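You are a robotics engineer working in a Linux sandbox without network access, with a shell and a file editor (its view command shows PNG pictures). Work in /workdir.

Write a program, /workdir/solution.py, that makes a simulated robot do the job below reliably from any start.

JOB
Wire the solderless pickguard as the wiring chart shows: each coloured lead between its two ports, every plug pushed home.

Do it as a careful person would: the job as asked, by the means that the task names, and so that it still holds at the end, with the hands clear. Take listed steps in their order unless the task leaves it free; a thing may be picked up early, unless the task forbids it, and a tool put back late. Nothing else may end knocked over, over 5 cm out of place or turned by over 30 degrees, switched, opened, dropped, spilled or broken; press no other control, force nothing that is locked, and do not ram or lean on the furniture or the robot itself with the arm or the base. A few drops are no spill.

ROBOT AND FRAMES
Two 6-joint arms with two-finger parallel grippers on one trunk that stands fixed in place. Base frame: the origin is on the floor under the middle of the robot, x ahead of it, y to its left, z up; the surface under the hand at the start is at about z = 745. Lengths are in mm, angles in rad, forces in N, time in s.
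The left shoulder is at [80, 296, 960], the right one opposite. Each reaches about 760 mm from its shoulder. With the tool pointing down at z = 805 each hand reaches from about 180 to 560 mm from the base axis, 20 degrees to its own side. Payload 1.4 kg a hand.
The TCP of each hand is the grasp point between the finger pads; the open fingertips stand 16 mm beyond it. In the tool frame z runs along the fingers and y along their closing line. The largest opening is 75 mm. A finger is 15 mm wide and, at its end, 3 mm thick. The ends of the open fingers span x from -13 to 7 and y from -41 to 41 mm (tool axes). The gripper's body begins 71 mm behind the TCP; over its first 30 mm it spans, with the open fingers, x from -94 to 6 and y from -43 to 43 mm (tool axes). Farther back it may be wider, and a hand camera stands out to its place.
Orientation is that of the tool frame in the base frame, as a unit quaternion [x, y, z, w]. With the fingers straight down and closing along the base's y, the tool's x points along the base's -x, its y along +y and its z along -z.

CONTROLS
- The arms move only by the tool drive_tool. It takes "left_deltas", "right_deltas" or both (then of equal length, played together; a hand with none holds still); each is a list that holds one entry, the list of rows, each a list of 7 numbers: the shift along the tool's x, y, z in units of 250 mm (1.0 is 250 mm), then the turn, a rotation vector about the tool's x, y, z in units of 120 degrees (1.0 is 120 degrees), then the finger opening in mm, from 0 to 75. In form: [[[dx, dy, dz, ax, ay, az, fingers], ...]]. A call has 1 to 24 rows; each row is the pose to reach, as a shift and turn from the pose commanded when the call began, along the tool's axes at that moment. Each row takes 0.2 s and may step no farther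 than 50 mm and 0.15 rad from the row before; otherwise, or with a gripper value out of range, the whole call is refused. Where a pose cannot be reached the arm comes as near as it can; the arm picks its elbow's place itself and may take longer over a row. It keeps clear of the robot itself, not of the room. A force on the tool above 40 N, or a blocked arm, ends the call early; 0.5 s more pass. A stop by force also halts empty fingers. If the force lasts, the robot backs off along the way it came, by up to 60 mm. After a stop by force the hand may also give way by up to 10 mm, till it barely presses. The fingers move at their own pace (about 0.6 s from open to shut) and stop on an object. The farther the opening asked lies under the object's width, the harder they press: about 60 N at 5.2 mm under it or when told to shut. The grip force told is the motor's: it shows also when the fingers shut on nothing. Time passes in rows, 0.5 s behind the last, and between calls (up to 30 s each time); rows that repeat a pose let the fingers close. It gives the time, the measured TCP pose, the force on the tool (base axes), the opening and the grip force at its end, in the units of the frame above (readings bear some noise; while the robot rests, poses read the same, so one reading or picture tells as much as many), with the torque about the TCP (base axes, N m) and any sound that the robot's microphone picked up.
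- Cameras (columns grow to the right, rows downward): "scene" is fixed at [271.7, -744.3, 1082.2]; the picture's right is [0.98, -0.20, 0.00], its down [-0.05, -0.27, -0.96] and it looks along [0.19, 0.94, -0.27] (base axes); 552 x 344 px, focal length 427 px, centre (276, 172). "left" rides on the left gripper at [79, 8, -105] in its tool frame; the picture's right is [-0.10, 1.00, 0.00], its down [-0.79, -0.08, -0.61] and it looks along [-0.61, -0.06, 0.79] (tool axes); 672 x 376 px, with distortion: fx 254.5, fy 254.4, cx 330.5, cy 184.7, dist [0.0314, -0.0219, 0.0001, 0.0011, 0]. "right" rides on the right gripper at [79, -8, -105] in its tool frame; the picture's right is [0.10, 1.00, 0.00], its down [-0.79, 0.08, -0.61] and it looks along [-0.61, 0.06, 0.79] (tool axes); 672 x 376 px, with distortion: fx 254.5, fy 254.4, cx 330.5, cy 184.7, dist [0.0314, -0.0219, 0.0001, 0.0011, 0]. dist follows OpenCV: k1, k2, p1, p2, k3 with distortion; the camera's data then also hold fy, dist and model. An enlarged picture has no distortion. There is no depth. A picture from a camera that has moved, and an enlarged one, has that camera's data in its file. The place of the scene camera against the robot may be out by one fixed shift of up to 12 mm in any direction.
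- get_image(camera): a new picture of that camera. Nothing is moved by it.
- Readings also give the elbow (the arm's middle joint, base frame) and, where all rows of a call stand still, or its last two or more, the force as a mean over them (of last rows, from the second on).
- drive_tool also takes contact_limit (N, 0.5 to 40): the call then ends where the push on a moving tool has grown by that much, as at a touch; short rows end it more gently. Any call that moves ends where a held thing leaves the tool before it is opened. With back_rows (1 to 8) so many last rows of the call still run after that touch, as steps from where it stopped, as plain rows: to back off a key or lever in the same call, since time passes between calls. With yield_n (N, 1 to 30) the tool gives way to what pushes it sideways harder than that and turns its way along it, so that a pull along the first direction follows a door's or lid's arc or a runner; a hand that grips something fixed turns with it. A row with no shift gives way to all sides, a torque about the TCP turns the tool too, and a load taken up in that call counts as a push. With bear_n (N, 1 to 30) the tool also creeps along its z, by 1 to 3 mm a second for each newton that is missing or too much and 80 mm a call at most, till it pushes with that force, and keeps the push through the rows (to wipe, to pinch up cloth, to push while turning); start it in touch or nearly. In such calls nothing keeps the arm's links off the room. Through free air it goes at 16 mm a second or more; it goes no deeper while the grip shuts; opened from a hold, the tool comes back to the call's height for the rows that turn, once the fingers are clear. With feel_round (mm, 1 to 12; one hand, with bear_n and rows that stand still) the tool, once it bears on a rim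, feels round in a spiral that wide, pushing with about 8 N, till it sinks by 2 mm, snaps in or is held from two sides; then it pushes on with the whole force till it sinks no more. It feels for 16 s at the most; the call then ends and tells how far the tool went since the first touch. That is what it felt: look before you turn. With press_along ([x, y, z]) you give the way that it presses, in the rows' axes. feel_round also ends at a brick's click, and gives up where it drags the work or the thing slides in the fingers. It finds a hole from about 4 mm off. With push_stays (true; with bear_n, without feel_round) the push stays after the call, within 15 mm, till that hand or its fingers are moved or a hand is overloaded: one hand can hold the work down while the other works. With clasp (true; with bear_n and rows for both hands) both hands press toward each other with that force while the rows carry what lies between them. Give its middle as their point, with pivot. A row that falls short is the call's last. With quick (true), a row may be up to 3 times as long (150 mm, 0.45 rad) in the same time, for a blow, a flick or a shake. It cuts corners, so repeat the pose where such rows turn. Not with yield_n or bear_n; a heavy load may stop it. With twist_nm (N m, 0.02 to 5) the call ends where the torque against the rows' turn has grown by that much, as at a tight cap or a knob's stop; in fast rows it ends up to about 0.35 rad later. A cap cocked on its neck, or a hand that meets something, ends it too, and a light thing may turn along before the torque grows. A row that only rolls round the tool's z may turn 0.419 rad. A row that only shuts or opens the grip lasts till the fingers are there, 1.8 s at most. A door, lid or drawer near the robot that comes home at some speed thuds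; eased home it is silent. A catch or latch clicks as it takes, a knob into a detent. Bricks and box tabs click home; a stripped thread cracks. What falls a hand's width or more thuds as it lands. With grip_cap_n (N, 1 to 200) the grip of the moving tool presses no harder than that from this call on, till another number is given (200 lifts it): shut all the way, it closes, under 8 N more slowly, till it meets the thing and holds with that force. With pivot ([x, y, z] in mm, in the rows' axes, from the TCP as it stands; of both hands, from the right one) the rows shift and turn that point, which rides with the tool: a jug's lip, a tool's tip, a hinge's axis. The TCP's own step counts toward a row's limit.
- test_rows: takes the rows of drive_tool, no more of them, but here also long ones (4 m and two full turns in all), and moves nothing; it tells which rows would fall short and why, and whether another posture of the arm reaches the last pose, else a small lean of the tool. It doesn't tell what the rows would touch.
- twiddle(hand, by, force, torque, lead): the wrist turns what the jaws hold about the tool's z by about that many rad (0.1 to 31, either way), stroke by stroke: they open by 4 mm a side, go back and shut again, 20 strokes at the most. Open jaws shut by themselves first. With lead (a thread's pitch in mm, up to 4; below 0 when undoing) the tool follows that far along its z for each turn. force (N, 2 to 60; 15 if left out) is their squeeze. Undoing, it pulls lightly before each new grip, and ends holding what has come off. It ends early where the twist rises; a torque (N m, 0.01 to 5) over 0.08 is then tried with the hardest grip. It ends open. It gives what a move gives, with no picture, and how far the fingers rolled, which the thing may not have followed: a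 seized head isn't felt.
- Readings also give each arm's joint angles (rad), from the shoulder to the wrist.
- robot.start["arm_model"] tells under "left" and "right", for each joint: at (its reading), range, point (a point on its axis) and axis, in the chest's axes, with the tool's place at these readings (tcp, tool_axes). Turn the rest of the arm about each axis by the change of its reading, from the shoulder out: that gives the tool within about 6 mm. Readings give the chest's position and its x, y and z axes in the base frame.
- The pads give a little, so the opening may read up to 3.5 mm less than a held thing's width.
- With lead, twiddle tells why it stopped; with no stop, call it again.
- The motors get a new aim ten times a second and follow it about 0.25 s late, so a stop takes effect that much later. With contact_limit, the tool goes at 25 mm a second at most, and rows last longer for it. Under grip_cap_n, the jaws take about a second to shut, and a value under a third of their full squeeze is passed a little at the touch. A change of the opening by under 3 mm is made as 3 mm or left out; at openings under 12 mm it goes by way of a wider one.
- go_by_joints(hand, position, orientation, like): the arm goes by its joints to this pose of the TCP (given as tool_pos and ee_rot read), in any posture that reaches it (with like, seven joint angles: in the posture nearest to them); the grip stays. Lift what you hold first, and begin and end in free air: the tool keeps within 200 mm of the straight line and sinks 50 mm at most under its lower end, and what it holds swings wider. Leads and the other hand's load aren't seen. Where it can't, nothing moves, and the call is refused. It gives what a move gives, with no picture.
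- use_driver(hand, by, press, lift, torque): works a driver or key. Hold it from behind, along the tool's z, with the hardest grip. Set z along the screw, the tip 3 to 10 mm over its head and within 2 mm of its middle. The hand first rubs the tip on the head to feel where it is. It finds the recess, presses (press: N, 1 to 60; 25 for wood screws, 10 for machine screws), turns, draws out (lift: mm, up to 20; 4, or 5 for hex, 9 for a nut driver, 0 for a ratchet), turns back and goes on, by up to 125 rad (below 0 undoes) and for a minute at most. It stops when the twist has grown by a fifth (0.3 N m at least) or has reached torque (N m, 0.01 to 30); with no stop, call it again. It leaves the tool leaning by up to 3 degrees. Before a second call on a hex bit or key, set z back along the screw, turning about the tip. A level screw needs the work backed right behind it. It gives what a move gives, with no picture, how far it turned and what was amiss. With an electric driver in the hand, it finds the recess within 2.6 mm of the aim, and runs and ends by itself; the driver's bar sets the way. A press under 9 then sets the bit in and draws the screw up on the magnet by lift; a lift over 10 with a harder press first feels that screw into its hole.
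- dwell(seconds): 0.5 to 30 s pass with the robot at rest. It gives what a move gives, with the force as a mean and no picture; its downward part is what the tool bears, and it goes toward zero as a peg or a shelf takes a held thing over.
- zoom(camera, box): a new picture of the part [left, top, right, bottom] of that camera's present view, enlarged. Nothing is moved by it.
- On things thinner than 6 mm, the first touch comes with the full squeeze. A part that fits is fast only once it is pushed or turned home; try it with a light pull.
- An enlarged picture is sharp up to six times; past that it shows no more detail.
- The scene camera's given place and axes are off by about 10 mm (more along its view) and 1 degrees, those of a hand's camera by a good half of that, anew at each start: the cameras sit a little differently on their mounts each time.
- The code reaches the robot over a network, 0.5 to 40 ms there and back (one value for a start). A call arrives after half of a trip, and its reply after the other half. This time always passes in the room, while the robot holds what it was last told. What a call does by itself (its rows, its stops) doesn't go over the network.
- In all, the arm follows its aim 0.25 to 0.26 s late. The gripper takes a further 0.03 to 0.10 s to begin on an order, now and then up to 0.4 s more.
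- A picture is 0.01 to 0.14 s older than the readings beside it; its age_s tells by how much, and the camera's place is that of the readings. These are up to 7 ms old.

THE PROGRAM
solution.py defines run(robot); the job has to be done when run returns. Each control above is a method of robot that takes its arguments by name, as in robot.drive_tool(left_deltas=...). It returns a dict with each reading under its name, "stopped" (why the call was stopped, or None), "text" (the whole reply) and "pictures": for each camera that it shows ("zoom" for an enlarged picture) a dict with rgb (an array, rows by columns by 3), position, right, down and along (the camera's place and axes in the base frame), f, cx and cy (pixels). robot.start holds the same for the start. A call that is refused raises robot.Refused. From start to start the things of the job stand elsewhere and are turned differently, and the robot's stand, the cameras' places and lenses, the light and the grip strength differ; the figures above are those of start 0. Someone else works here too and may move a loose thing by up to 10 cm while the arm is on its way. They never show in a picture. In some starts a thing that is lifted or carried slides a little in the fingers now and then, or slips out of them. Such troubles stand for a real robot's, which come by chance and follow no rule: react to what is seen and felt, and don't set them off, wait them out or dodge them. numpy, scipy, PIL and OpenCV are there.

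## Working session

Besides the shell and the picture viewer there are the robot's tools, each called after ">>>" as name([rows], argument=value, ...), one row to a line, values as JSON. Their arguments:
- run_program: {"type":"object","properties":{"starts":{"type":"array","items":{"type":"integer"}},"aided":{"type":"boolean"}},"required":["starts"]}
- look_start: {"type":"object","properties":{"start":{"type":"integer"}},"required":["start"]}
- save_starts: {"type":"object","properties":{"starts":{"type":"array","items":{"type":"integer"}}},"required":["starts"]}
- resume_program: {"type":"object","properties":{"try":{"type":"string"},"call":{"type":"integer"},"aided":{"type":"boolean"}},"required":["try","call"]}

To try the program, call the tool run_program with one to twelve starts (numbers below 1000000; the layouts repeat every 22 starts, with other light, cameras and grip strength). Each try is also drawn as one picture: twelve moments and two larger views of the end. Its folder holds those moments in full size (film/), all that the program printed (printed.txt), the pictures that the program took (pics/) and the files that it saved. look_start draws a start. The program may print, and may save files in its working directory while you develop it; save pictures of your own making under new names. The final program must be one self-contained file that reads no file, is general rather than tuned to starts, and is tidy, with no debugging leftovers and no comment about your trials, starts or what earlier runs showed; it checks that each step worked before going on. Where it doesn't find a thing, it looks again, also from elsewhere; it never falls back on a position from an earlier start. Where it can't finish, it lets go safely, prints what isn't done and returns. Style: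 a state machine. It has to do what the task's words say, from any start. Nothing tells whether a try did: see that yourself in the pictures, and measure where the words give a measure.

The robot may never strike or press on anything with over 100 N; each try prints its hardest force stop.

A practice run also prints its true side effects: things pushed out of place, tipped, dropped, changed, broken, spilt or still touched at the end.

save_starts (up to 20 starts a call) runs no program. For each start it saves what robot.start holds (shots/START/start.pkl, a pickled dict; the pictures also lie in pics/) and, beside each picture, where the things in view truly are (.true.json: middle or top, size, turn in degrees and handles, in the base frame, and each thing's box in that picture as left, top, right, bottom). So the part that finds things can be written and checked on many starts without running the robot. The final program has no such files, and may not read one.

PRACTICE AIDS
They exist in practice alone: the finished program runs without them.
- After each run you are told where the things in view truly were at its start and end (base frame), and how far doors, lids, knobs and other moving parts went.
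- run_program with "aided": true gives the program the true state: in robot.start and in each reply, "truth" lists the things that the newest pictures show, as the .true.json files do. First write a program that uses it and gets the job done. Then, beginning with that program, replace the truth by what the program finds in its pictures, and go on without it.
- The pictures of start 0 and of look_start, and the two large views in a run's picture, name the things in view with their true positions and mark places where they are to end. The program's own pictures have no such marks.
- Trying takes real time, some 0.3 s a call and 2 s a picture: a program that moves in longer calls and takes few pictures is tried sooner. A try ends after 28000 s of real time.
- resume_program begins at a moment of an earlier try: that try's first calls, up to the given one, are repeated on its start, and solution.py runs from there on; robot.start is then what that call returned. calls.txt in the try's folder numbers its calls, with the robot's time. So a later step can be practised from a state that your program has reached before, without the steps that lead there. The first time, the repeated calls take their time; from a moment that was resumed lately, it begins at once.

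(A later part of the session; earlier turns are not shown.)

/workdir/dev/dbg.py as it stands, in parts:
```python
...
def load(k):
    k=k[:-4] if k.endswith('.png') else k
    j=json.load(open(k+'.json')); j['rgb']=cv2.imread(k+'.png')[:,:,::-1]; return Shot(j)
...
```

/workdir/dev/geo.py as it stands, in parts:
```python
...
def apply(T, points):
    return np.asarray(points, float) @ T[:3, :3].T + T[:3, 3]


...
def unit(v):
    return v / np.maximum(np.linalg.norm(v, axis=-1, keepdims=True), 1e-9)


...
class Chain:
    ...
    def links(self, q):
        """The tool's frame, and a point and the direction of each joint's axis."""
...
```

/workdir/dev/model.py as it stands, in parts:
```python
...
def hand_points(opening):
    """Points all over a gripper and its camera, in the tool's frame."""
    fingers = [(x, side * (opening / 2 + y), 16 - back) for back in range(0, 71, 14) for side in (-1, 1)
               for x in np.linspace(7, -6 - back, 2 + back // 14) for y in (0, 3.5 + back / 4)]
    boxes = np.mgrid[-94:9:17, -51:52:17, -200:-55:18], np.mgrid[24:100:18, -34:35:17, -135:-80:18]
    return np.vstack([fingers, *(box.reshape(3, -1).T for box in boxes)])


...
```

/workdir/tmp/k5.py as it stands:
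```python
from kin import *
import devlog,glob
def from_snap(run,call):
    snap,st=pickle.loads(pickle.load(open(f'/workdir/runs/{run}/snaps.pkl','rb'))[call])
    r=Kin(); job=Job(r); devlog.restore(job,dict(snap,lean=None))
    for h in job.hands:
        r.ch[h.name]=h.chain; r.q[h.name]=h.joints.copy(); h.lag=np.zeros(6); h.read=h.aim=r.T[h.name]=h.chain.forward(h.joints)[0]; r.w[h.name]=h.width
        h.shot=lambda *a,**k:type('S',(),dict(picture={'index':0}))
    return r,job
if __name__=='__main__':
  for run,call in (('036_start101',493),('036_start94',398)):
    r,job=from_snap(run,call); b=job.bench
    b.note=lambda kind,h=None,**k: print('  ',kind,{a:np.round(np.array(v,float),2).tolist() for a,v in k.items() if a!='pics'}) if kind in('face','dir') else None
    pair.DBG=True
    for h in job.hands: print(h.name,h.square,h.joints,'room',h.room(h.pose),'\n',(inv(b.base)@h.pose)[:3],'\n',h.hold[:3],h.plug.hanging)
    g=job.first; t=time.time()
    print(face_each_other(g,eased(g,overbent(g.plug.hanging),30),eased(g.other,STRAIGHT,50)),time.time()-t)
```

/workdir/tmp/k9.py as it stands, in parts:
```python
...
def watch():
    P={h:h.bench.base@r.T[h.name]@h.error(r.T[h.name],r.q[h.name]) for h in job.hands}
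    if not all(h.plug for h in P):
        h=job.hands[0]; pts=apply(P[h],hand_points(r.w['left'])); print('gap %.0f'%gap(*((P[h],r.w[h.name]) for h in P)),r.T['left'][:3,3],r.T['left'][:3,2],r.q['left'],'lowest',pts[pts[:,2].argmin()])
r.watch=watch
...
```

View /workdir/runs/038_start211/film.png

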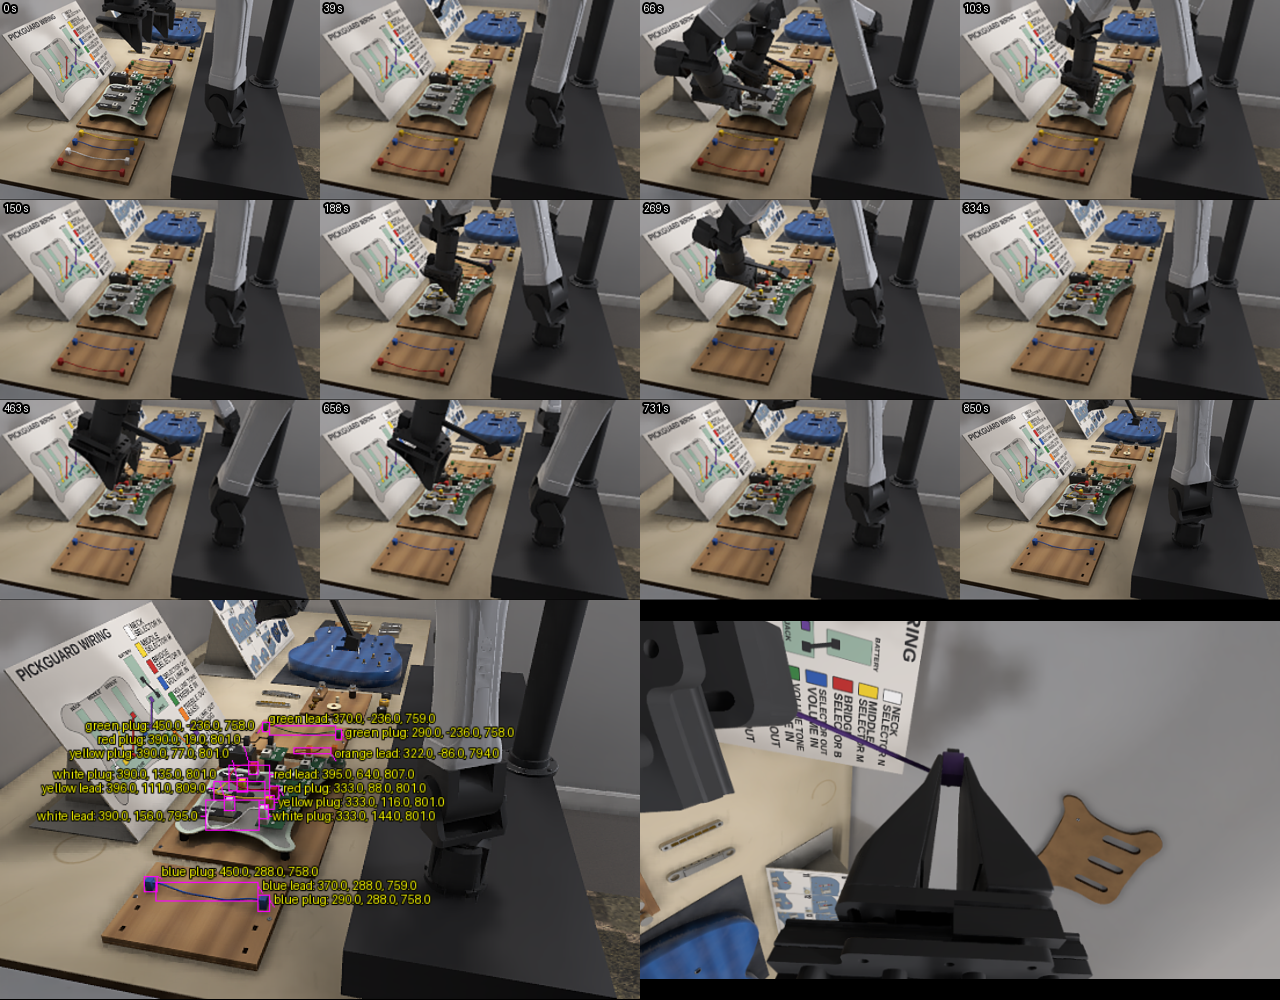

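```bash
cd /workdir; grep -lE "meet the other|near the other|leant|on the other arm" runs/03[2-8]*/notes.txt runs/03[2-8]*/printed.txt 2>/dev/null; grep -hE "meet the other|near the other|leant|on the other arm" runs/03[3-7]*/notes.txt | cut -c1-200 | head -20; echo; grep -hE "out of reach" runs/038*/notes.txt | grep -v "other arm"| cut -c1-220 | head -40; head -c 1500 runs/038_start211/calls.txt; ls runs/038_start211
```

```text
runs/036_start101/notes.txt
runs/036_start79/notes.txt
runs/038_start211/notes.txt
runs/038_start211/printed.txt
500 t846.3 r drive ['right hand out of reach, approached as far as the arm can: row 5 (row 5: the arm would meet the other arm; short by 15.0 mm and 0.07 rad)'] None F [0.8 0.7 1.8] w 23.8
501 t847.0 r drive ['right hand out of reach, approached as far as the arm can: row 1 (row 1: the arm would meet the other arm; short by 20.0 mm and 0.105 rad)'] None F [0.8 0.8 2.4] w 23.8
502 t847.8 r drive ['right hand out of reach, approached as far as the arm can: row 1 (row 1: the arm would meet the other arm; short by 21.0 mm and 0.105 rad)'] None F [1.6 1.2 1.3] w 23.8
503 t848.5 r drive ['right hand out of reach, approached as far as the arm can: row 1 (row 1: the arm would meet the other arm; short by 21.0 mm and 0.105 rad)'] None F [0.9 0.6 2.1] w 23.8
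504 t849.2 r drive ['right hand out of reach, approached as far as the arm can: row 1 (row 1: the arm would meet the other arm; short by 22.0 mm and 0.105 rad)'] None F [0.9 1.2 1.5] w 23.8
510 t855.4 r drive ['right hand out of reach, approached as far as the arm can: row 2 (row 2: the arm would meet the other arm; short by 8.0 mm and 0.035 rad)'] None F [-0.4  1.2  2.8] w 23.8
511 t856.1 r drive ['right hand out of reach, approached as far as the arm can: row 1 (row 1: the arm would meet the other arm; short by 16.0 mm and 0.07 rad)'] None F [0.3 0.1 0.7] w 23.8
512 t856.9 r drive ['right hand out of reach, approached as far as the arm can: row 1 (row 1: the arm would meet the other arm; short by 18.0 mm and 0.087 rad)'] None F [-0.3  1.4  0.8] w 23.8
513 t857.6 r drive ['right hand out of reach, approached as far as the arm can: row 1 (row 1: the arm would meet the other arm; short by 22.0 mm and 0.105 rad)'] None F [0.7 1.3 0.6] w 23.8
514 t858.4 r drive ['right hand out of reach, approached as far as the arm can: row 1 (row 1: the arm would meet the other arm; short by 22.0 mm and 0.105 rad)'] None F [0.8 1.6 0.4] w 23.8
520 t864.9 r drive ['right hand out of reach, approached as far as the arm can: row 4 (row 4: the arm would meet the other arm; short by 20.0 mm and 0.105 rad)'] None F [0.  1.3 1.2] w 23.8
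521 t865.7 r drive ['right hand out of reach, approached as far as the arm can: row 1 (row 1: the arm would meet the other arm; short by 21.0 mm and 0.105 rad)'] None F [1.2 0.5 1.3] w 23.8
522 t866.4 r drive ['right hand out of reach, approached as far as the arm can: row 1 (row 1: the arm would meet the other arm; short by 20.0 mm and 0.105 rad)'] None F [0.5 1.1 0.6] w 23.8
523 t867.1 r drive ['right hand out of reach, approached as far as the arm can: row 1 (row 1: the arm would meet the other arm; short by 21.0 mm and 0.105 rad)'] None F [-0.2  1.7  1.9] w 23.8
524 t867.9 r drive ['right hand out of reach, approached as far as the arm can: row 1 (row 1: the arm would meet the other arm; short by 24.0 mm and 0.105 rad)'] None F [0.7 0.4 1.6] w 23.8
530 t876.5 r drive ['right hand out of reach, approached as far as the arm can: row 7 (row 7: the arm would meet the other arm; short by 17.0 mm and 0.07 rad)'] None F [0.  0.8 2.6] w 23.8
531 t877.2 r drive ['right hand out of reach, approached as far as the arm can: row 1 (row 1: the arm would meet the other arm; short by 20.0 mm and 0.087 rad)'] None F [1.  1.4 1.7] w 23.8
532 t878.0 r drive ['right hand out of reach, approached as far as the arm can: row 1 (row 1: the arm would meet the other arm; short by 21.0 mm and 0.087 rad)'] None F [0.  0.8 1.9] w 23.8
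533 t878.7 r drive ['right hand out of reach, approached as far as the arm can: row 1 (row 1: the arm would meet the other arm; short by 22.0 mm and 0.087 rad)'] None F [ 0.2 -0.3 -0.7] w 23.8
534 t879.4 r drive ['right hand out of reach, approached as far as the arm can: row 1 (row 1: the arm would meet the other arm; short by 27.0 mm and 0.105 rad)'] None F [-0.7 -0.3 -0.6] w 23.8

1 2.1 s drive_tool
2 2.1 s zoom
3 2.2 s zoom
4 4.0 s drive_tool
5 4.0 s zoom
6 4.3 s zoom
7 5.7 s drive_tool
8 5.7 s zoom
9 5.8 s zoom
10 8.2 s drive_tool
11 9.8 s drive_tool
12 9.8 s zoom
13 11.3 s drive_tool
14 11.3 s zoom
15 11.5 s zoom
16 13.7 s drive_tool
17 13.7 s zoom
18 15.2 s drive_tool
19 16.5 s drive_tool
20 16.5 s zoom
21 16.7 s zoom
22 20.9 s drive_tool
23 22.2 s drive_tool
24 26.9 s drive_tool
25 30.9 s drive_tool
26 30.9 s zoom
27 39.1 s drive_tool
28 39.1 s zoom
29 41.8 s drive_tool
30 41.8 s zoom
31 46.1 s drive_tool
32 46.1 s zoom
33 50.4 s drive_tool
34 50.4 s zoom
35 53.6 s drive_tool
36 53.6 s zoom
37 56.7 s drive_tool
38 60.2 s drive_tool
39 60.2 s zoom
40 60.4 s zoom
41 62.4 s drive_tool
42 62.4 s zoom
43 64.2 s drive_tool
44 64.2 s zoom
45 65.5 s drive_tool
46 65.5 s zoom
47 67.6 s drive_tool
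48 67.6 s zoom
49 67.7 s zoom
50 70.0 s drive_tool
51 72.2 s drive_tool
52 76.3 s drive_tool
53 77.2 s drive_tool
54 78.1 s drive_tool
55 79.2 s drive_tool
56 80.2 s drive_tool
57 81.5 s drive_tool
58 81.5 s zoom
59 81.6 s zoom
60 83.5 s drive_tool
61 84.8 s drive_tool
62 89.1 s drive_tool
63 89.1 s zoom
64 93.0 s drive_tool
65 93.0 s zoom
66 95.2 s drive_tool
67 95.2 s zoom
68 95.3 s zoom
69 97.6 s drive_tool
70 99.5 s drive_tool
71 103.4 s drive_tool
72 104.5 s drive_tool
73 105.2 s drive_tool
74 105.2 s zoom
75 105.4 s zoom
76 107.7 s drive_tool
77 109.0 s drive_tool
78 110.8 s drive_tool
79 110.8 s zoom
80 112.4 s drive_tool
81 112.4 s zoom
82 112.5 s zoom
83 calls.txt
film
film.png
log.pkl
notes.txt
pics
printed.txt
snaps.pkl
solution.py
```

```bash
cd /workdir; for s in 204 226 233; do echo $s; grep -E "TROUBLE|arrange|face|release|no way|spread|FETCH|EXCH" runs/038_start$s/notes.txt | cut -c1-200; done; python tmp/ins.py 038 | tail -30
```

```text
204
206 t286.2 r      no way u=[ 0.36 -0.79  0.49] looks=1
214 t311.4 r      arrange u=[ 0.36 -0.82  0.44] tool=[ 0.87  0.   -0.5 ] pads=[0. 1. 0.] score=1.02 at=[ 405.   95. 1090.] turn=-45.0 rise=0.0 n=71
229 t356.6 ===== EXCHANGE red ['SELECTOR B', 'BRIDGE'] real 650 cpu 65
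230 t363.1 r      face cost=94.54 along=[-0.01 -0.77 -0.64] leaving=[0.96 0.27 0.02] n=115
230 t363.1 r      release limit=0
253 t393.1 r      arrange u=[0.97 0.24 0.04] tool=[ 0.34  0.   -0.94] pads=[0. 1. 0.] score=1.15 at=[ 470.  110. 1180.] turn=0.0 rise=0.0 n=109
264 t424.6 ===== EXCHANGE red ['SELECTOR B', 'BRIDGE'] real 753 cpu 81
265 t430.3 l      face cost=71.47 along=[0.51 0.86 0.  ] leaving=[ 1.   -0.   -0.09] n=26
265 t430.3 l      release limit=15
288 t462.5 l      arrange u=[ 0.97 -0.23  0.09] tool=[ 0.34  0.   -0.94] pads=[0. 1. 0.] score=0.9 at=[ 470. -110. 1180.] turn=-60.0 rise=0.0 n=6
226
189 t260.2 r      no way u=[ 0.35 -0.82  0.46] looks=1
197 t285.3 r      arrange u=[ 0.34 -0.85  0.4 ] tool=[ 0.87  0.   -0.5 ] pads=[0. 1. 0.] score=1.02 at=[ 405.   95. 1090.] turn=-45.0 rise=0.0 n=67
212 t328.4 ===== EXCHANGE red ['SELECTOR B', 'BRIDGE'] real 588 cpu 57
213 t334.9 r      face cost=96.72 along=[-0.01 -0.77 -0.64] leaving=[0.96 0.28 0.04] n=109
213 t334.9 r      release limit=0
234 t362.7 r      arrange u=[0.97 0.23 0.09] tool=[ 0.47  0.   -0.88] pads=[0. 1. 0.] score=1.16 at=[ 470.  110. 1180.] turn=0.0 rise=0.0 n=115
245 t394.4 ===== EXCHANGE red ['SELECTOR B', 'BRIDGE'] real 679 cpu 74
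246 t400.4 l      face cost=89.69 along=[0.51 0.86 0.  ] leaving=[0.99 0.   0.17] n=15
246 t400.4 l      release limit=0
272 t434.8 l      arrange u=[ 0.98 -0.18  0.07] tool=[ 0.34  0.   -0.94] pads=[0. 1. 0.] score=0.72 at=[ 470. -110. 1180.] turn=-75.0 rise=0.0 n=1
233
357 t489.1 ===== FETCH purple ['VOLUME OUT', 'JACK SIG'] real 895 cpu 80
378 t527.2 l      no way u=[ 0.56 -0.01 -0.83] looks=1
385 t552.0 l      arrange u=[ 0.5  -0.06 -0.86] tool=[1. 0. 0.] pads=[ 0. -1. -0.] score=1.18 at=[ 450. -110. 1250.] turn=15.0 rise=0.0 n=20
395 t586.3 ===== EXCHANGE purple ['VOLUME OUT', 'JACK SIG'] real 1066 cpu 120
397 t594.5 l      face cost=238.38 along=[-0.47  0.88  0.  ] leaving=[0.89 0.02 0.46] n=29
397 t594.5 l      release limit=0
417 t620.7 l      no way u=[0.92 0.   0.4 ] looks=1
424 t645.6 l      arrange u=[0.93 0.07 0.36] tool=[ 0. -1.  0.] pads=[ 0. -0. -1.] score=1.07 at=[ 405.  -95. 1090.] turn=15.0 rise=0.0 n=50
434 t678.3 ===== EXCHANGE purple ['VOLUME OUT', 'JACK SIG'] real 1234 cpu 144
436 t688.8 l      face cost=61.19 along=[ 0.02  0.5  -0.87] leaving=[ 0.94 -0.32 -0.08] n=37
436 t688.8 l      release limit=15
458 t718.1 l      no way u=[ 0.97 -0.26  0.05] looks=1
234 228
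0 14 196 ok 0.97 F [-1.79 -0.02  8.94] turn [0.02 0.18 0.02] nose [ 0.05 -0.06 -7.4 ] [0.41 0.12 0.4 ]
14 18 11 ok 1.00 F [-2.44  0.5   6.45] turn [-0.02  0.27  0.06] nose [ 0.38 -0.   -7.2 ] [0.64 0.18 0.45]
18 22 9 ok 1.00 F [-2.32  0.6   7.5 ] turn [ 0.08  0.22 -0.18] nose [ 0.24 -0.01 -7.19] [0.72 0.13 0.4 ]
22 26 17 ok 1.00 F [-3.09  0.54  4.8 ] turn [-0.07 -0.26 -0.09] nose [ 0.17 -0.04 -7.08] [0.69 0.15 0.94]
26 40 1 ok 1.00 F [-3.2 -1.7  6.9] turn [-0.03 -0.22  1.05] nose [ 0.22  0.07 -7.36] [0. 0. 0.]
038_start198 591 l lean 12 elbow 1.74 nose [2.11 0.21 0.09] F [-1.3  1.   1. ] push 27 turn [ 0.01 -0.22 -0.11] move [-1.19  0.88 -7.79]
038_start202 59 r lean 11 elbow 1.25 nose [ 2.14  0.02 -0.19] F [-2.4 -1.4  4.6] push 24 turn [ 0.34 -0.58 -0.19] move [ 0.01  0.07 -5.06]
038_start202 470 r lean 12 elbow 1.29 nose [ 1.92  1.23 -0.77] F [-2.  -0.3  9. ] push 24 turn [ 0.32 -0.23  0.04] move [ 0.68  1.12 -7.66]
038_start204 74 r lean 13 elbow 0.95 nose [ 2.39  1.14 -0.57] F [ 0.8  0.9 10.6] push 25 turn [ 0.2  -0.24  0.26] move [ 0.39 -0.19 -9.96]
038_start233 507 r lean 11 elbow 1.61 nose [ 2.72  2.29 -0.23] F [-0.5 -0.8  6.8] push 24 turn [ 0.51 -0.21  0.62] move [ 0.36  1.49 -7.33]
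038_start233 623 l lean 10 elbow 1.83 nose [-1.07 -0.17  1.34] F [-0.7  1.4  1.1] push 26 turn [ 0.25  0.23 -0.21] move [-0.55  1.28 -4.67]
```

```bash
cd /workdir/tmp; python - <<'E'
import cv2,numpy as np
ims=[cv2.imread(f'/workdir/runs/038_start211/film/{n}.png') for n in('02_66s','03_103s','06_269s','08_463s')]
print(ims[0].shape)
ims=[(255*(cv2.resize(i,None,fx=800/i.shape[1],fy=800/i.shape[1],interpolation=cv2.INTER_CUBIC)/255.)**0.55).astype(np.uint8) for i in ims]
cv2.imwrite('m.png',np.vstack([np.hstack(ims[:2]),np.hstack(ims[2:])]))
E
cat > k12.py <<'E'
from k5 import *
def arm(h,q):
    T,P,A=h.chain.links(q); up=unit(P[4]-P[5]-A[5]*((P[4]-P[5])@A[5]))
    return T,dict(j4=P[3][None],j5=(P[4]+20*up)[None],fore=np.linspace(P[2],P[3],8)[:-1],j6=(P[5]-20*T[:3,2])[None])
def report(job,tag):
    L,R=job.hands; out=[]
    for a,b in((L,R),(R,L)):
        Ta,pa=arm(a,a.joints); Tb,pb=arm(b,b.joints); hb=apply(Tb,hand_points(b.width))
        out+=[f'{a.name[0]}{k}-hand {cdist(v,hb).min():.0f}' for k,v in pa.items()]
    out.append('arm-arm %.0f'%cdist(np.vstack(list(pa.values())),np.vstack(list(pb.values()))).min())
    print(tag,'gap %.0f'%gap((L.read,L.width),(R.read,R.width)),'true %.0f'%gap((L.pose,L.width),(R.pose,R.width)),*out)
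import re as _re
for run in('038_start211','036_start101','036_start79'):
    N=open(f'/workdir/runs/{run}/notes.txt').read().split('\n'); S_=pickle.load(open(f'/workdir/runs/{run}/snaps.pkl','rb'))
    for i,l in enumerate(N):
        if 'TROUBLE' in l and 'other arm' in N[i-1]:
            n=int(l.split()[0]); r,job=from_snap(run,n); report(job,f'{run} {n} '+('LEANT' if 'leant' in N[i-1] else ''))
E
python k12.py
```

```text
(400, 640, 3)
038_start211 490  gap 15 true 14 lj4-hand 133 lj5-hand 58 lfore-hand 134 lj6-hand 102 rj4-hand 172 rj5-hand 179 rfore-hand 168 rj6-hand 122 arm-arm 145
038_start211 498  gap 12 true 7 lj4-hand 94 lj5-hand 24 lfore-hand 116 lj6-hand 69 rj4-hand 164 rj5-hand 168 rfore-hand 165 rj6-hand 113 arm-arm 134
038_start211 506 LEANT gap 2 true 6 lj4-hand 84 lj5-hand 9 lfore-hand 115 lj6-hand 54 rj4-hand 165 rj5-hand 160 rfore-hand 171 rj6-hand 113 arm-arm 131
038_start211 514 LEANT gap 6 true 5 lj4-hand 84 lj5-hand 9 lfore-hand 117 lj6-hand 56 rj4-hand 172 rj5-hand 158 rfore-hand 183 rj6-hand 119 arm-arm 134
038_start211 520 LEANT gap 2 true 3 lj4-hand 83 lj5-hand 7 lfore-hand 117 lj6-hand 51 rj4-hand 169 rj5-hand 146 rfore-hand 182 rj6-hand 113 arm-arm 128
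038_start211 524 LEANT gap 2 true 2 lj4-hand 84 lj5-hand 9 lfore-hand 118 lj6-hand 54 rj4-hand 165 rj5-hand 143 rfore-hand 181 rj6-hand 113 arm-arm 129
036_start101 504  gap 4 true 5 lj4-hand 105 lj5-hand 32 lfore-hand 105 lj6-hand 71 rj4-hand 176 rj5-hand 162 rfore-hand 163 rj6-hand 110 arm-arm 131
036_start101 514  gap 7 true 6 lj4-hand 91 lj5-hand 17 lfore-hand 96 lj6-hand 70 rj4-hand 200 rj5-hand 176 rfore-hand 179 rj6-hand 129 arm-arm 145
036_start101 524  gap 7 true 5 lj4-hand 84 lj5-hand 18 lfore-hand 90 lj6-hand 76 rj4-hand 214 rj5-hand 181 rfore-hand 183 rj6-hand 138 arm-arm 155
036_start101 534  gap 7 true 3 lj4-hand 96 lj5-hand 8 lfore-hand 107 lj6-hand 69 rj4-hand 217 rj5-hand 187 rfore-hand 179 rj6-hand 142 arm-arm 163
036_start101 544  gap 4 true 9 lj4-hand 109 lj5-hand 19 lfore-hand 122 lj6-hand 71 rj4-hand 227 rj5-hand 197 rfore-hand 175 rj6-hand 151 arm-arm 177
036_start79 491  gap 3 true 9 lj4-hand 125 lj5-hand 46 lfore-hand 155 lj6-hand 68 rj4-hand 201 rj5-hand 171 rfore-hand 213 rj6-hand 128 arm-arm 190
```

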